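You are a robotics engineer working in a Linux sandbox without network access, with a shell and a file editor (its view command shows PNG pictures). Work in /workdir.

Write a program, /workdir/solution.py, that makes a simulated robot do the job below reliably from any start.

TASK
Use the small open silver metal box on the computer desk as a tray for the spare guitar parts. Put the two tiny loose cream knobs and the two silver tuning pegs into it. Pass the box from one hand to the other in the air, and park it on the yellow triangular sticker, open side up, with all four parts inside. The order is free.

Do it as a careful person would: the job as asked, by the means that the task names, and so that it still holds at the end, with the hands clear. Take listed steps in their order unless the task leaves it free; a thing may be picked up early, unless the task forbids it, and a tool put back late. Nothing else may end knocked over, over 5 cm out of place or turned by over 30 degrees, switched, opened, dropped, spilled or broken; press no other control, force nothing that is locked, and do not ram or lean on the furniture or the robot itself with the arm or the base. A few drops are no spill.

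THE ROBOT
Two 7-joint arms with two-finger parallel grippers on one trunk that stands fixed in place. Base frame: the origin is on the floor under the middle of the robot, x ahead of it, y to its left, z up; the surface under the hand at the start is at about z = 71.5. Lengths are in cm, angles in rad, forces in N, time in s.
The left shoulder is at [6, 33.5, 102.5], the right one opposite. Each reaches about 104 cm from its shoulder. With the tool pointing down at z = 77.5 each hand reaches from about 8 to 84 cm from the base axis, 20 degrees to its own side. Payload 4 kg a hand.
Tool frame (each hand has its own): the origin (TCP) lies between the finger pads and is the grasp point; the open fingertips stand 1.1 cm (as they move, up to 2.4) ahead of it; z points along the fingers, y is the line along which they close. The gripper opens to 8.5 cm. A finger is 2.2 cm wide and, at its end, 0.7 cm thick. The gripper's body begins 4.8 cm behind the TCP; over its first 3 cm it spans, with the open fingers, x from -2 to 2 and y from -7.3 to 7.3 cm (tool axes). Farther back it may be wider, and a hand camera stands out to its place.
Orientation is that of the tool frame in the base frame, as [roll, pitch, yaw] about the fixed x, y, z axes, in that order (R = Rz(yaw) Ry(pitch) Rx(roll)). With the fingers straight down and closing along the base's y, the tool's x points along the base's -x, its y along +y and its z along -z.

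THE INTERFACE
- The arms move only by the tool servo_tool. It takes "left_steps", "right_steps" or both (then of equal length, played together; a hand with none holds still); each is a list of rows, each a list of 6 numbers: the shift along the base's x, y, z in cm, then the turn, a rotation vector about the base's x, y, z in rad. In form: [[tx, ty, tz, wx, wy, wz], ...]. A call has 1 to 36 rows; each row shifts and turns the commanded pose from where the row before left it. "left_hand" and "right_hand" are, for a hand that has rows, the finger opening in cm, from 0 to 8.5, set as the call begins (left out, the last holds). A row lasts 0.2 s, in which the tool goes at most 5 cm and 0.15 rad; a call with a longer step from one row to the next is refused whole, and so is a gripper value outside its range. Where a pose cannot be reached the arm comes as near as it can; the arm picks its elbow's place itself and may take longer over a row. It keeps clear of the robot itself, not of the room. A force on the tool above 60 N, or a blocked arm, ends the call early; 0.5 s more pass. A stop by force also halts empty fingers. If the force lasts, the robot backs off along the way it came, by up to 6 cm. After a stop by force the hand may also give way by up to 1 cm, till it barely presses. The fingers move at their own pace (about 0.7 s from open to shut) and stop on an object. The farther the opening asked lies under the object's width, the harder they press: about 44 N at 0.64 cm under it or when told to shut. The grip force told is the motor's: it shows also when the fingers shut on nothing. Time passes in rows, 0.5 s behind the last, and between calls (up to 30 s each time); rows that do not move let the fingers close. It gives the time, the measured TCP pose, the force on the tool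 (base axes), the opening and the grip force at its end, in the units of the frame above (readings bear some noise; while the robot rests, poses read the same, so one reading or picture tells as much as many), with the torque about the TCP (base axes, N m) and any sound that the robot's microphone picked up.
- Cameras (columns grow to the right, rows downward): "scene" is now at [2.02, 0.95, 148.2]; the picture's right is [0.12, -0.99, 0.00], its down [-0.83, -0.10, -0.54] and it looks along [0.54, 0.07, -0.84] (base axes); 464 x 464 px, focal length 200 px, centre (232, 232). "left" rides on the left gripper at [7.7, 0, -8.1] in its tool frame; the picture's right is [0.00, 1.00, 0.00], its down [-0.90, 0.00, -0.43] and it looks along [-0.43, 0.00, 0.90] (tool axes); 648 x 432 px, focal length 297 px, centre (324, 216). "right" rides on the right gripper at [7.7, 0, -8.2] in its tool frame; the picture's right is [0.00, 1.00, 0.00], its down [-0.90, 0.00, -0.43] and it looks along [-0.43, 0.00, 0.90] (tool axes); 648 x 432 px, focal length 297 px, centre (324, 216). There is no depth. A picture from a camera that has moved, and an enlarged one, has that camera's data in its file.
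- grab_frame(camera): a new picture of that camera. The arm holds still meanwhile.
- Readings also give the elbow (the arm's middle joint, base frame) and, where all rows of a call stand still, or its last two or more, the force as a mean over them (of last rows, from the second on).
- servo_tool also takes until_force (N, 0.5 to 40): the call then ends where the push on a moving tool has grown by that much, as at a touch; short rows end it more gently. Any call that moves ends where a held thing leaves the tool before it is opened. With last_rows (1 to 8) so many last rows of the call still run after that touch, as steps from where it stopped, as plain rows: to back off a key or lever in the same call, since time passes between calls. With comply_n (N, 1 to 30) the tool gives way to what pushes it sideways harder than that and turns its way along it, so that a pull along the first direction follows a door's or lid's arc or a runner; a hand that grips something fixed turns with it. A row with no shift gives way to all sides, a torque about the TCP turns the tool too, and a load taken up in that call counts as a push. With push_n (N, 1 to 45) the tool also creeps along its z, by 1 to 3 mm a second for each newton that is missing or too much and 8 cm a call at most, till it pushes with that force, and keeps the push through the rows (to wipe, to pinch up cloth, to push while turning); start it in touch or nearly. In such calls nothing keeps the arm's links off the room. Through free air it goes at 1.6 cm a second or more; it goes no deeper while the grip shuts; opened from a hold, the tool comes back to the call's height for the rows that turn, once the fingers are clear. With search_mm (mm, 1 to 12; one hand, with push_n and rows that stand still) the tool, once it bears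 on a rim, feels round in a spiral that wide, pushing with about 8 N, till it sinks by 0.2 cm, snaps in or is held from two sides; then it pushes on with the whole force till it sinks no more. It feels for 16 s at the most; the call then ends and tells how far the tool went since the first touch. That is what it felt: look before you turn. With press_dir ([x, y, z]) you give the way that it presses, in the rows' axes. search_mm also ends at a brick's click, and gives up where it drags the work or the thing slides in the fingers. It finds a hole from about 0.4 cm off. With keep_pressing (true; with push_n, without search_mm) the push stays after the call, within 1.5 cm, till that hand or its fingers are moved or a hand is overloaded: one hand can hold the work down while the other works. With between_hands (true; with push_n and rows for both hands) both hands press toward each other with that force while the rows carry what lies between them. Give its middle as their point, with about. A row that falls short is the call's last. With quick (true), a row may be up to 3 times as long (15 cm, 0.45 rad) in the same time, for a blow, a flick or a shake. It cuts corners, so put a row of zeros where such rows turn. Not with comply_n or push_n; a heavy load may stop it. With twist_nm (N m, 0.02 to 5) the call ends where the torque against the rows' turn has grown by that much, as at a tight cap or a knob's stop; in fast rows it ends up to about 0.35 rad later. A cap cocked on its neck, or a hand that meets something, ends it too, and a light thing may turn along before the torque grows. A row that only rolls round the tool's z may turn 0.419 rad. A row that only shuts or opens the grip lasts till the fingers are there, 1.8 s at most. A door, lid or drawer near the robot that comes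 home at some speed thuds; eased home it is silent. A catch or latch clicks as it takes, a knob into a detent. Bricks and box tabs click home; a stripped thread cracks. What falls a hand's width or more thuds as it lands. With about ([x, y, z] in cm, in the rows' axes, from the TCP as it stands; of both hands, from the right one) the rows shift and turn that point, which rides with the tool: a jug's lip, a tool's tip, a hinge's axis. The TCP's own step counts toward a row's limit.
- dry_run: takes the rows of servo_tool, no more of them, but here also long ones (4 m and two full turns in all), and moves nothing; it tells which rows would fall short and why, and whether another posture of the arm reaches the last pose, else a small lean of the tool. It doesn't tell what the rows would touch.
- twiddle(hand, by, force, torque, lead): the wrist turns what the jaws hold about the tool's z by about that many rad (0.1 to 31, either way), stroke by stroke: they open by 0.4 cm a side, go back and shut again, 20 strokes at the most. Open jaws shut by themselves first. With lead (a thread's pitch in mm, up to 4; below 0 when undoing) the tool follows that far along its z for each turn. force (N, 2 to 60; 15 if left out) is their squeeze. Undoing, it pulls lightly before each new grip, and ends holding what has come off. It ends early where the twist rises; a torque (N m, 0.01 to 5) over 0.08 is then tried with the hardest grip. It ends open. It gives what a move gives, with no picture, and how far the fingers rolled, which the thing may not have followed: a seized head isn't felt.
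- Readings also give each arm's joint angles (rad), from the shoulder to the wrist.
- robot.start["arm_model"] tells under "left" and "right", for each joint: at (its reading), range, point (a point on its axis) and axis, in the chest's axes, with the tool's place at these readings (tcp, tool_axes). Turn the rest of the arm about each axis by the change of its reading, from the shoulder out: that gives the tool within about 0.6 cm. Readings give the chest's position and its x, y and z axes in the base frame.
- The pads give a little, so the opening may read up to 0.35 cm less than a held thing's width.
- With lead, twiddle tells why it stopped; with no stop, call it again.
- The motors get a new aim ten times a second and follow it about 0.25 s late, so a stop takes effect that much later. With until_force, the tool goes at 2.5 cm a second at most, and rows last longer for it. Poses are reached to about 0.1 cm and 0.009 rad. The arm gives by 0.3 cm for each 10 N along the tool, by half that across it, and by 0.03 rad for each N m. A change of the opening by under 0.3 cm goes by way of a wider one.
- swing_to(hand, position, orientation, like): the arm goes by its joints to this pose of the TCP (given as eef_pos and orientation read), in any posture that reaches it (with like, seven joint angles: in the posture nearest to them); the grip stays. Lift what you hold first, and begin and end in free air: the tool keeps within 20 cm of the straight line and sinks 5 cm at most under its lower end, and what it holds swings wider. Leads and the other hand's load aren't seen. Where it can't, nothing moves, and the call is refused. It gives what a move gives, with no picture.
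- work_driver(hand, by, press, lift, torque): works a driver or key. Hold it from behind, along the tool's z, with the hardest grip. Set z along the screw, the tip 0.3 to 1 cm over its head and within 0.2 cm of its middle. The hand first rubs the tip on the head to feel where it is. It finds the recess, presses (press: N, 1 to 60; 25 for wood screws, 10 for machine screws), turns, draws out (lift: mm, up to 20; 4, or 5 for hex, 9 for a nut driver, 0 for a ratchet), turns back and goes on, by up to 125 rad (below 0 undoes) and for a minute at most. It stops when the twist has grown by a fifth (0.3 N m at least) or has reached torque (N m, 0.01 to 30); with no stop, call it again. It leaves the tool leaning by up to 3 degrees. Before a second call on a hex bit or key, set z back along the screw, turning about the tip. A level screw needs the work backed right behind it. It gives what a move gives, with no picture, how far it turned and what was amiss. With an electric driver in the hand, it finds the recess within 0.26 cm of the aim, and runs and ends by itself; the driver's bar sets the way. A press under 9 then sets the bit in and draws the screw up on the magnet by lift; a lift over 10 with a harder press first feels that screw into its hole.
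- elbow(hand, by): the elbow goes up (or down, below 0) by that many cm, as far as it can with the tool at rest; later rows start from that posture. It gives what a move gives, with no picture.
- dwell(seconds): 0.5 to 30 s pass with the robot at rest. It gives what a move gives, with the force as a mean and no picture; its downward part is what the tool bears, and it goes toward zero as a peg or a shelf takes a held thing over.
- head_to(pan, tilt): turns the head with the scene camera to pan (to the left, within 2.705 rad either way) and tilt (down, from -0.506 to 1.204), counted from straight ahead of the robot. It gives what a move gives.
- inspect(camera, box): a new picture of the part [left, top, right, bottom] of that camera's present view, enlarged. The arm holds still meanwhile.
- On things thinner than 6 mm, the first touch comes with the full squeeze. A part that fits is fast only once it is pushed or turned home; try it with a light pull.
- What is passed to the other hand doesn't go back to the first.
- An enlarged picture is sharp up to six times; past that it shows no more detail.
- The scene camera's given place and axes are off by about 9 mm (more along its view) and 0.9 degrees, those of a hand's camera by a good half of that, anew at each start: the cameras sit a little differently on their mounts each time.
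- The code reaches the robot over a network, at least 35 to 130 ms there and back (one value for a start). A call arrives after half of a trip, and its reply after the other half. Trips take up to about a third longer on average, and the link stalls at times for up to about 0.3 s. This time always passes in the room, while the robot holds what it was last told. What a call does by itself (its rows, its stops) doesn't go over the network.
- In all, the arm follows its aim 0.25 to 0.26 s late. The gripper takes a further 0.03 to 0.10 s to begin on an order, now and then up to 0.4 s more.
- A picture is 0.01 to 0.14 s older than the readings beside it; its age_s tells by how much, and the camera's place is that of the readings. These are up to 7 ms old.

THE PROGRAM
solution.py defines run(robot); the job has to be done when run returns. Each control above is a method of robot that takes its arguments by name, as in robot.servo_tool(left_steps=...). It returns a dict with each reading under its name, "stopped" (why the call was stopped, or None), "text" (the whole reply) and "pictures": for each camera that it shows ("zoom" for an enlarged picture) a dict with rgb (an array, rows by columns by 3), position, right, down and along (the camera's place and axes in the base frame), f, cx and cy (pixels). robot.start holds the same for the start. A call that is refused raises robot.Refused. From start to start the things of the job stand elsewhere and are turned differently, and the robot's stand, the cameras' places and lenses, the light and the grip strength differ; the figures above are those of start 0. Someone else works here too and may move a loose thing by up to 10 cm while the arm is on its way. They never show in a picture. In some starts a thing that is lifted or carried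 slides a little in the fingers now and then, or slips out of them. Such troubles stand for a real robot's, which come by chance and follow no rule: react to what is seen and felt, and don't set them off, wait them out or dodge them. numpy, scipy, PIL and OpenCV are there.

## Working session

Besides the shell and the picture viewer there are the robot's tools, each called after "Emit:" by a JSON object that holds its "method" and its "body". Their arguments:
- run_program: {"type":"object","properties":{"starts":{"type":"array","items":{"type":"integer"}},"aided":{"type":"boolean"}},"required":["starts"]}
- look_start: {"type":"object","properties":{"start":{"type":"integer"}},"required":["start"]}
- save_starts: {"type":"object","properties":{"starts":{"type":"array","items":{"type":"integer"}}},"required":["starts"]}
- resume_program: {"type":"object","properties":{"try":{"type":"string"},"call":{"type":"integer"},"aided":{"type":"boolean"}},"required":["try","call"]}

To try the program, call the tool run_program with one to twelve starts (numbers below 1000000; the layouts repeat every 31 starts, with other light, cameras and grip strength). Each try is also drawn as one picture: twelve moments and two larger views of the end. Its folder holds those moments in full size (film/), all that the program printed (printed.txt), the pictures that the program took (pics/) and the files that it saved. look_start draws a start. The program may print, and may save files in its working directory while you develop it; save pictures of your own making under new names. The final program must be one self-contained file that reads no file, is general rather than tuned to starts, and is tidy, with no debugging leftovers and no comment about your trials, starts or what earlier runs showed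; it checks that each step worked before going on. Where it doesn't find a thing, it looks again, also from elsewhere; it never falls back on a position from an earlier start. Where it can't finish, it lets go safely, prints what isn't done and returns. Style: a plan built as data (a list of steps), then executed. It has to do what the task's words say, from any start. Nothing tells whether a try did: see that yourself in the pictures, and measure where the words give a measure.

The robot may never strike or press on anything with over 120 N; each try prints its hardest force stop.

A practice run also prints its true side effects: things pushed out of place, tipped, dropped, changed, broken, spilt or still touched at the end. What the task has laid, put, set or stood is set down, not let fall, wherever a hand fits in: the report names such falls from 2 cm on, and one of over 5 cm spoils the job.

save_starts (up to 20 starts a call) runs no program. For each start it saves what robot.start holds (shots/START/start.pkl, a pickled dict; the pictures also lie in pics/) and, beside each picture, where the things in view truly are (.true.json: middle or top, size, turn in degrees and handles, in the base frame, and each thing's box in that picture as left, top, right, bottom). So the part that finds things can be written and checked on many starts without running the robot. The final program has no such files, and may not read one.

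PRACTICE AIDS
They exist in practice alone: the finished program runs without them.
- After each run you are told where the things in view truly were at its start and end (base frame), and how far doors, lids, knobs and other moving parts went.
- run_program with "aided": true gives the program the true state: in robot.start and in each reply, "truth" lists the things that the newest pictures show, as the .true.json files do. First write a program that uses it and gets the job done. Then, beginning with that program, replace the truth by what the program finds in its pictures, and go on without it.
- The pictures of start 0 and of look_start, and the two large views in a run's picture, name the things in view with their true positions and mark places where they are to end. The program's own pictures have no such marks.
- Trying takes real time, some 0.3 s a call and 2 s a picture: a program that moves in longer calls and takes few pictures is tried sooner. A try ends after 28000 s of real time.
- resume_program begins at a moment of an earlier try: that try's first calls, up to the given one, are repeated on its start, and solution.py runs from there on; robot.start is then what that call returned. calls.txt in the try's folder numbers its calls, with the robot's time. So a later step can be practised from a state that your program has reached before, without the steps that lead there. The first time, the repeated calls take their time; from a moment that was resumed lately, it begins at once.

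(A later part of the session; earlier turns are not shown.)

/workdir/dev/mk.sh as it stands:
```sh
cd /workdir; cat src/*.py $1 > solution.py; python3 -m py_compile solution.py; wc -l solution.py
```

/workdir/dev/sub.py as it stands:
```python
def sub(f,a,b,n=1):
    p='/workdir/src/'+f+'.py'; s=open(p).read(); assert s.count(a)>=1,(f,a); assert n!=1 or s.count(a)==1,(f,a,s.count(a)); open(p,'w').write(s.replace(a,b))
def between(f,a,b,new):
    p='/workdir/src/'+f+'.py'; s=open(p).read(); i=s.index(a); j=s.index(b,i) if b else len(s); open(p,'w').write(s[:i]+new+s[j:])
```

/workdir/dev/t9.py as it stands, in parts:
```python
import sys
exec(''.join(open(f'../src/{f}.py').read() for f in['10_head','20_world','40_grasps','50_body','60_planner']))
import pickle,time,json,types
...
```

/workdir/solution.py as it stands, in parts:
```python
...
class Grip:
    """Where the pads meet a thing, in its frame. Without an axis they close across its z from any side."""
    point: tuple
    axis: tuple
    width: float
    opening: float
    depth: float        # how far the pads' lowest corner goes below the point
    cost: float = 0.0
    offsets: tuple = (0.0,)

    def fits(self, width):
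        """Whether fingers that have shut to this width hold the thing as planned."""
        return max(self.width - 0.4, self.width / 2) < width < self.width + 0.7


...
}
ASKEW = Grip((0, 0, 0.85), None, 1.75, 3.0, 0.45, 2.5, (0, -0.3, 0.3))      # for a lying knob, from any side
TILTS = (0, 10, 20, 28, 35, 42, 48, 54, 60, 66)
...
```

```bash
cd /workdir; cat src/50_body.py; sed -n '175,185p' runs/029_start38/calls.txt | cut -c1-260; wc -l runs/029_start38/calls.txt
```

```text
# ---------------------------------------------------------------- moving

@dataclass
class Load:
    """A held thing: its frame and what was up as it lay, both in tool axes, and its width in the fingers."""
    thing: Thing
    frame: np.ndarray
    up: np.ndarray
    grip: Grip
    width: float

    @classmethod
    def taken(cls, thing, tool, grip):
        """A box is to be carried upright, however it lay."""
        frame = np.linalg.inv(tool) @ thing.frame
        return cls(thing, frame, frame[:3, 2] if thing.kind == "box" else tool[2, :3], grip, grip.width)

    def balls(self):
        balls = self.thing.balls()
        return np.column_stack([carry(self.frame, balls[:, :3]), balls[:, 3]])


@dataclass
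class Routes:
    """The postures from which an arm can follow a chain of straight moves, and where each one ends."""
    first: np.ndarray
    last: np.ndarray
    cost: np.ndarray

    def __len__(self):
        return len(self.cost)

    def costs_from(self, joints):
        return self.cost + np.linalg.norm((self.first - np.asarray(joints)[..., None, :]) * JOINT_COST, axis=-1)

    def best(self, joints, then=None):
        """The best first posture when coming from `joints`, with an eye on the routes that follow."""
        costs = self.costs_from(joints)
        if then is not None:
            costs = costs + 2 * then.costs_from(self.last).min(1)
        return self.first[np.argmin(costs)]


JOINT_COST = np.array([1, 1.2, 0.8, 1, 0.7, 0.8, 0.6])
STRAY = 12.0        # how far a thing may go when it is moved or falls
REST = {"left": (26, 47, 112), "right": (26, -47, 114)}


class Body:
    """The robot, what it holds, what it knows to stand around it, and its collision-free moves."""

    def __init__(self, robot):
        self.robot, self.state = robot, robot.start
        self.arms = {hand: Arm(robot.start, hand) for hand in HANDS}
        self.loads = dict.fromkeys(HANDS)
        self.desk = self.sticker = None
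        self.doubt = 0.0        # how far the furniture may be from where it is believed to be
        self.things = []
        self.contents = []      # the parts in the box, in its frame; they are not among the things
        self.lost = []          # things as they were last believed to be, before they went missing
        self.fallen = []        # the kinds of those that slipped and have not been looked for
        self.random = np.random.default_rng(0)

    def call(self, control, **arguments):
        try:
            reply = getattr(self.robot, control)(**arguments)
        except self.robot.Refused as refusal:
            raise Trouble(f"{control} was refused: {refusal}") from None
        if "left_eef_pos" in reply:
            self.state = reply
        return reply

    def tool(self, hand):
        axes = Rotation.from_euler("xyz", self.state[f"{hand}_orientation"]).as_matrix()
        return pose(self.state[f"{hand}_eef_pos"], axes)

    def joints(self, hand):
        return np.array(self.state[f"{hand}_joint angles"])

    def opening(self, hand):
        return float(np.clip(self.state[f"{hand}_width"], 0, 8.5))

    # What is in the way.

    def furniture(self):
        return [Solid(self.desk @ s.frame, s.half, s.pad + self.doubt, s.round) for s in FURNITURE]

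    def held(self):
        """The things in the hands, at their present places."""
        for hand, load in self.loads.items():
            if load:
                load.thing.frame = self.tool(hand) @ load.frame
        return [load.thing for load in self.loads.values() if load]

    def loose(self, but=()):
        """The things that lie about. A missing box may be anywhere round its last place, or on the whole desk."""
        solids = [s for thing in self.things if thing not in [*but, *self.held()] for s in thing.bulk()]
        if not self.known("box"):
            heights = self.desk[2, 3] + np.array([0, BOX_HEIGHT])
            solids += ([drum(*box.place[:2], heights, STRAY + BOX_LENGTH / 2) for box in self.missing("box")[:1]]
                       or [DESK_TOP.within(shifted(self.desk, BOX_HEIGHT * UP))])
        return solids

    def known(self, kind):
        return [thing for thing in self.things if thing.kind == kind]

    def missing(self, kind):
        return [thing for thing in reversed(self.lost) if thing.kind == kind]

    def stowed(self, box):
        return [Thing(part.kind, box.frame @ part.frame) for part in self.contents]

    def stow(self, part, box):
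        self.things.remove(part)
        part.frame = np.linalg.inv(box.frame) @ part.frame
        self.contents.append(part)

    def lose(self, thing):
        self.things.remove(thing)
        self.lost.append(thing)

    def other_arm(self, hand):
        other = OTHER[hand]
        solids = self.arms[other].solids(self.joints(other), self.opening(other))
        load = self.loads[other]
        return solids + (Thing(load.thing.kind, self.tool(other) @ load.frame).solids() if load else [])

    def obstacles(self, hand):
        return Obstacles(self.furniture() + TRUNK + self.loose() + self.other_arm(hand))

    def balls(self, hand):
        """The hand with its load. A small part and the fingertips round it may go nearer to things than the rest."""
        balls, load = hand_balls(self.opening(hand), fine=False), self.loads[hand]
        if load:
            balls = np.vstack([balls, load.balls()])
            if load.thing.kind != "box":
                balls[balls[:, 2] > -2, 3] -= 0.7
        return balls

    def routes(self, hand, poses, beside=(), margin=0.7):
        """The postures from which straight moves through these poses keep the arm's links clear."""
        arm = self.arms[hand]
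        first = arm.postures(poses[0]) if arm.reaches(np.array(poses)).all() else np.empty((0, 7))
        if not len(first):
            return Routes(first, first, np.empty(0))
        obstacles = Obstacles(self.furniture() + TRUNK + list(beside))
        joints, good = first, np.ones(len(first), bool)
        slack, room = np.full((2, len(first)), np.inf)
        for target in poses:
            joints, reached = arm.follow(joints, target)
            _, points, _ = arm.forward(joints)
            centres, radii = arm.link_balls(points)
            room = np.minimum(room, (obstacles.distance(centres) - radii).min(1))
            slack = np.minimum(slack, arm.slack(joints))
            good &= reached
        hand_room = obstacles.clearance(np.array(poses), HAND_BODY).min()
        good &= (room > margin) & (slack > 0.08) & (hand_room > margin - 0.5)
        cost = 3 * shortfall(room, 5) + 3 * shortfall(slack, 0.45) + (np.maximum(140 - points[:, 3, 2], 0) / 25) ** 2
        return Routes(first[good], joints[good], cost[good])

    # Moves.

    def check_loads(self, reply):
        if "left the tool" in (reply["stopped"] or ""):
            self.call("dwell", seconds=1)
        for hand, load in self.loads.items():
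            if load and self.opening(hand) < load.width - max(0.35 * load.width, 0.12):
                self.held()
                self.loads[hand] = None
                if load.thing not in self.held():
                    self.lose(load.thing)
                    self.fallen.append(load.thing.kind)
                self.fingers(hand, load.width)
                raise Trouble(f"the {load.thing.kind} slipped out of the {hand} hand")

    def line(self, hand, target, step=1.5, touch=None):
        """A straight move. With `touch` (N) it ends at a contact and tells whether there was one."""
        shift, turn = gap(self.tool(hand), target)
        rows = int(min(max(np.linalg.norm(shift) / step, np.linalg.norm(turn) / 0.06) + 1, 36))
        guard = {"until_force": touch} if touch else {}
        reply = self.call("servo_tool", **{f"{hand}_steps": [(np.r_[shift, turn] / rows).tolist()] * rows}, **guard)
        self.check_loads(reply)
        if reply["stopped"] and touch:
            return True
        if not close(self.tool(hand), target, 0.8, 0.08):
            raise Trouble(f"the {hand} hand fell short of its aim ({reply['stopped']})")
        return False

    def feel(self, hand, target, step, touch):
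        """A straight move that ends at a lasting contact; tells how far short of the target it ended."""
        short = np.inf
        for _ in range(3):
            touched = self.line(hand, target, step, touch)
            before, short = short, np.linalg.norm(gap(self.tool(hand), target)[0])
            if not touched or short < 0.45 or before - short < 0.35:
                break
        return short

    def fingers(self, hand, opening):
        if abs(opening - self.opening(hand)) > 0.15:
            opening = float(np.clip(opening, 0, 8.5))
            self.call("servo_tool", **{f"{hand}_steps": [[0.0] * 6] * 2, f"{hand}_hand": opening})

    def swing(self, hand, joints, halvings=3):
        """A move by the joints. If it is refused, it is made in halves, and the shortest piece as a guarded line."""
        (tool,), _, _ = self.arms[hand].forward(joints)
        try:
            reply = self.call("swing_to", hand=hand, position=tool[:3, 3].tolist(), like=joints.tolist(),
                              orientation=Rotation.from_matrix(tool[:3, :3]).as_euler("xyz").tolist())
        except Trouble:
            if halvings:
                self.swing(hand, (self.joints(hand) + joints) / 2, halvings - 1)
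                self.swing(hand, joints, halvings - 1)
            elif self.feel(hand, tool, step=1.0, touch=6) > 1.5:
                raise
            return
        self.check_loads(reply)
        if not close(self.tool(hand), tool, 1.5, 0.15):
            raise Trouble(f"the {hand} arm did not arrive ({reply['stopped']})")

    def travel(self, hand, goal):
        """Takes the arm to a posture round everything that is known; with a load, slowly and low over clear ground."""
        start, load = self.joints(hand), self.loads[hand]
        if np.abs(goal - start).max() > 0.01:
            finder = PathFinder(self.arms[hand], self.balls(hand), self.obstacles(hand), self.desk, load, self.random)
            for joints in finder.plan(start, goal):
                self.swing(hand, joints)

    def rise(self, hand, height):
        """Takes a hand straight up, as far towards a height over the desk as there is room."""
        tool = self.tool(hand)
        track = along([tool, shifted(tool, max(self.desk[2, 3] + height - tool[2, 3], 0) * UP)], 9)
        room = Obstacles(self.furniture() + self.other_arm(hand)).clearance(track, self.balls(hand))
        free = np.logical_and.accumulate((room >= min(room[0], 1)) & self.arms[hand].reaches(track))
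        if free.any() and track[free][-1, 2, 3] > tool[2, 3] + 0.5:
            self.line(hand, track[free][-1])

    def at_rest(self, hand):
        return np.linalg.norm(self.tool(hand)[:3, 3] - REST[hand]) < 2

    def rest(self, hand):
        """Takes an empty hand out of the way, to the robot's own side."""
        if not self.at_rest(hand) and not self.loads[hand]:
            options = [self.routes(hand, [pose(REST[hand], aim(azimuth, 0))]) for azimuth in range(0, 360, 60)]
            routes = min(filter(len, options), key=lambda option: option.costs_from(self.joints(hand)).min())
            self.travel(hand, routes.best(self.joints(hand)))


175 414.6 s dwell
176 413.6 s servo_tool
177 413.8 s grab_frame
178 413.9 s grab_frame
179 415.3 s servo_tool
180 417.9 s swing_to
181 419.1 s swing_to
182 420.5 s swing_to
183 422.8 s swing_to
184 424.0 s swing_to
185 425.4 s swing_to
508 runs/029_start38/calls.txt
```

```bash
cd /workdir; cat > /tmp/e.py <<'EOF'
exec(open('/workdir/dev/sub.py').read())
sub('40_grasps','''    offsets: tuple = (0.0,)
''','''    offsets: tuple = (0.0,)
    give: float = 0.4   # how much narrower the thing may turn out between the pads
''')
sub('40_grasps','max(self.width - 0.4, self.width / 2)','max(self.width - self.give, self.width / 2)')
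sub('40_grasps','''ASKEW = Grip((0, 0, 0.85), None, 1.75, 3.0, 0.45, 2.5, (0, -0.3, 0.3))      # for a lying knob, from any side''',
'''ASKEW = Grip((0, 0, 0.85), None, 1.75, 3.0, 0.45, 12.0, (0, -0.3, 0.3), 0.9)    # the last resort for a lying knob''')
EOF
python3 /tmp/e.py; sh dev/mk.sh; python3 dev/lint.py; awk 'length>120' solution.py | wc -l; wc solution.py; cat dev/ln.py; cat src/10_head.py
```

```text
2290 solution.py
unused top ['run']
unused def run
attrs never read set()
blank runs []
0
  2290  13934 116959 solution.py
exec(open('fk2.py').read().split("if __name__")[0])
Body.travel=lambda s,h,g:s.swing(h,g); VB=False; Robot.set=_set; Job.let_go=_lg
T0=0; r=Robot(int(sys.argv[1])); job=Job(r); b=job.body
for st in PLAN[:5]:
    while not st.done(job): st.action(job)
b.things=[t for t in b.things if t.kind=='box']; rg=np.random.default_rng(int(sys.argv[1]))
for p in [(26,-68,8.5),(23,-61,8.5),(27,-62,0),(24,-63,0),(21,-62,0),(19,-60,0),(19,-57.5,0),(16,-58,0),(12,-54,0),(16.5,-50,0),(16.5,-45,0),(13,-44,0),(16.3,-40,0),(12,-39,0),(16,-34,0),(16,-20,0)]:
    o=''
    for rest in [(99,0),(99,0),(99,0)]:
        S=resting('knob',carry(b.desk,p),[rest]); k=Thing('knob',S[rg.integers(len(S))]); b.things.append(k); t=time.process_time()
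        pk=next(filter(None,(job.planner.pick(k,HANDS,s,sc) for sc in(0,1) for s in(job.planner.drop,job.planner.aside))),None); b.things.pop()
        o+=f" | {pk.hand[0]} {desc(pk.way_in[-1])} w{pk.grip.width}" if pk else ' | NONE'; o+=f' {time.process_time()-t:.0f}s'
    print(p,o,flush=True)
"""Pass the metal box from hand to hand, park it on the sticker and fill it with the guitar parts.

Lengths are in cm. Poses are 4 x 4 matrices in the base frame. The desk frame has its origin on the
front left corner of the desk top, with x away from the robot and z up.
"""
import copy
import itertools
from collections import Counter
from dataclasses import dataclass, field
from typing import Callable

import cv2
import numpy as np
from scipy import ndimage, sparse
from scipy.optimize import least_squares, minimize
from scipy.sparse.csgraph import dijkstra
from scipy.spatial import cKDTree
from scipy.spatial.transform import Rotation

HANDS = ("left", "right")
OTHER = {"left": "right", "right": "left"}
UP = np.array([0.0, 0.0, 1.0])


class Trouble(Exception):
    """A step did not work; it may be tried again."""


class NotFound(Trouble):
    """A search of the whole desk came to nothing."""


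# ---------------------------------------------------------------- poses

def pose(position=(0, 0, 0), axes=None):
    matrix = np.eye(4)
    matrix[:3, 3] = position
    if axes is not None:
        matrix[:3, :3] = axes
    return matrix


def about_z(degrees):
    return Rotation.from_euler("z", degrees, degrees=True).as_matrix()


def aim(azimuth, tilt, flipped=False):
    """Tool axes with the fingers leaning `tilt` degrees towards `azimuth` and closing level.

    The hand camera is on the lower side, or on the upper side when flipped.
    """
    a, t = np.radians([azimuth, tilt])
    z = np.array([np.sin(t) * np.cos(a), np.sin(t) * np.sin(a), -np.cos(t)])
    y = np.array([-np.sin(a), np.cos(a), 0.0]) * (-1 if flipped else 1)
    return np.column_stack([np.cross(y, z), y, z])


def carry(frames, points):
    """Points given in a frame (or in each of several frames), in the outer frame."""
    points = np.asarray(points, float)
    if frames.ndim == 2:
        return points @ frames[:3, :3].T + frames[:3, 3]
    return points @ frames[:, :3, :3].transpose(0, 2, 1) + frames[:, None, :3, 3]


def shifted(frames, shift):
    moved = np.array(frames, float)
    moved[..., :3, 3] += shift
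    return moved


def backed(frames, distance):
    """Tool poses drawn back along their fingers."""
    return shifted(frames, -distance * frames[..., :3, 2])


def gap(a, b):
    """The shift and the turn (a rotation vector) from pose a to pose b."""
    return b[:3, 3] - a[:3, 3], Rotation.from_matrix(b[:3, :3] @ a[:3, :3].T).as_rotvec()


def along(poses, count):
    """Evenly spaced poses on each of the straight moves through some poses."""
    shares, track = np.linspace(0, 1, count)[:, None], []
    for a, b in zip(poses, poses[1:]):
        shift, turn = gap(a, b)
        track.append(shifted(np.tile(a, (count, 1, 1)), shares * shift))
        track[-1][:, :3, :3] = Rotation.from_rotvec(shares * turn).as_matrix() @ a[:3, :3]
    return np.concatenate(track)


def turned(frame, pivot, axis, degrees):
    return pose(pivot, Rotation.from_rotvec(np.radians(degrees) * axis).as_matrix()) @ shifted(frame, -pivot)


def close(a, b, distance, angle):
    shift, turn = gap(a, b)
    return np.linalg.norm(shift) < distance and np.linalg.norm(turn) < angle


def unit(vectors):
    return vectors / np.maximum(np.linalg.norm(vectors, axis=-1, keepdims=True), 1e-9)


def heading(vector):
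    return np.degrees(np.arctan2(vector[1], vector[0]))


def lean(frame):
    """How far a frame's z is from upright, in degrees."""
    return np.degrees(np.arccos(np.clip(frame[2, 2], -1, 1)))
```

```bash
cd /workdir; cp -r src src_v030; md5sum solution.py
```

```text
cfb5d2ec1db6523e08255131d2946a25  solution.py
```

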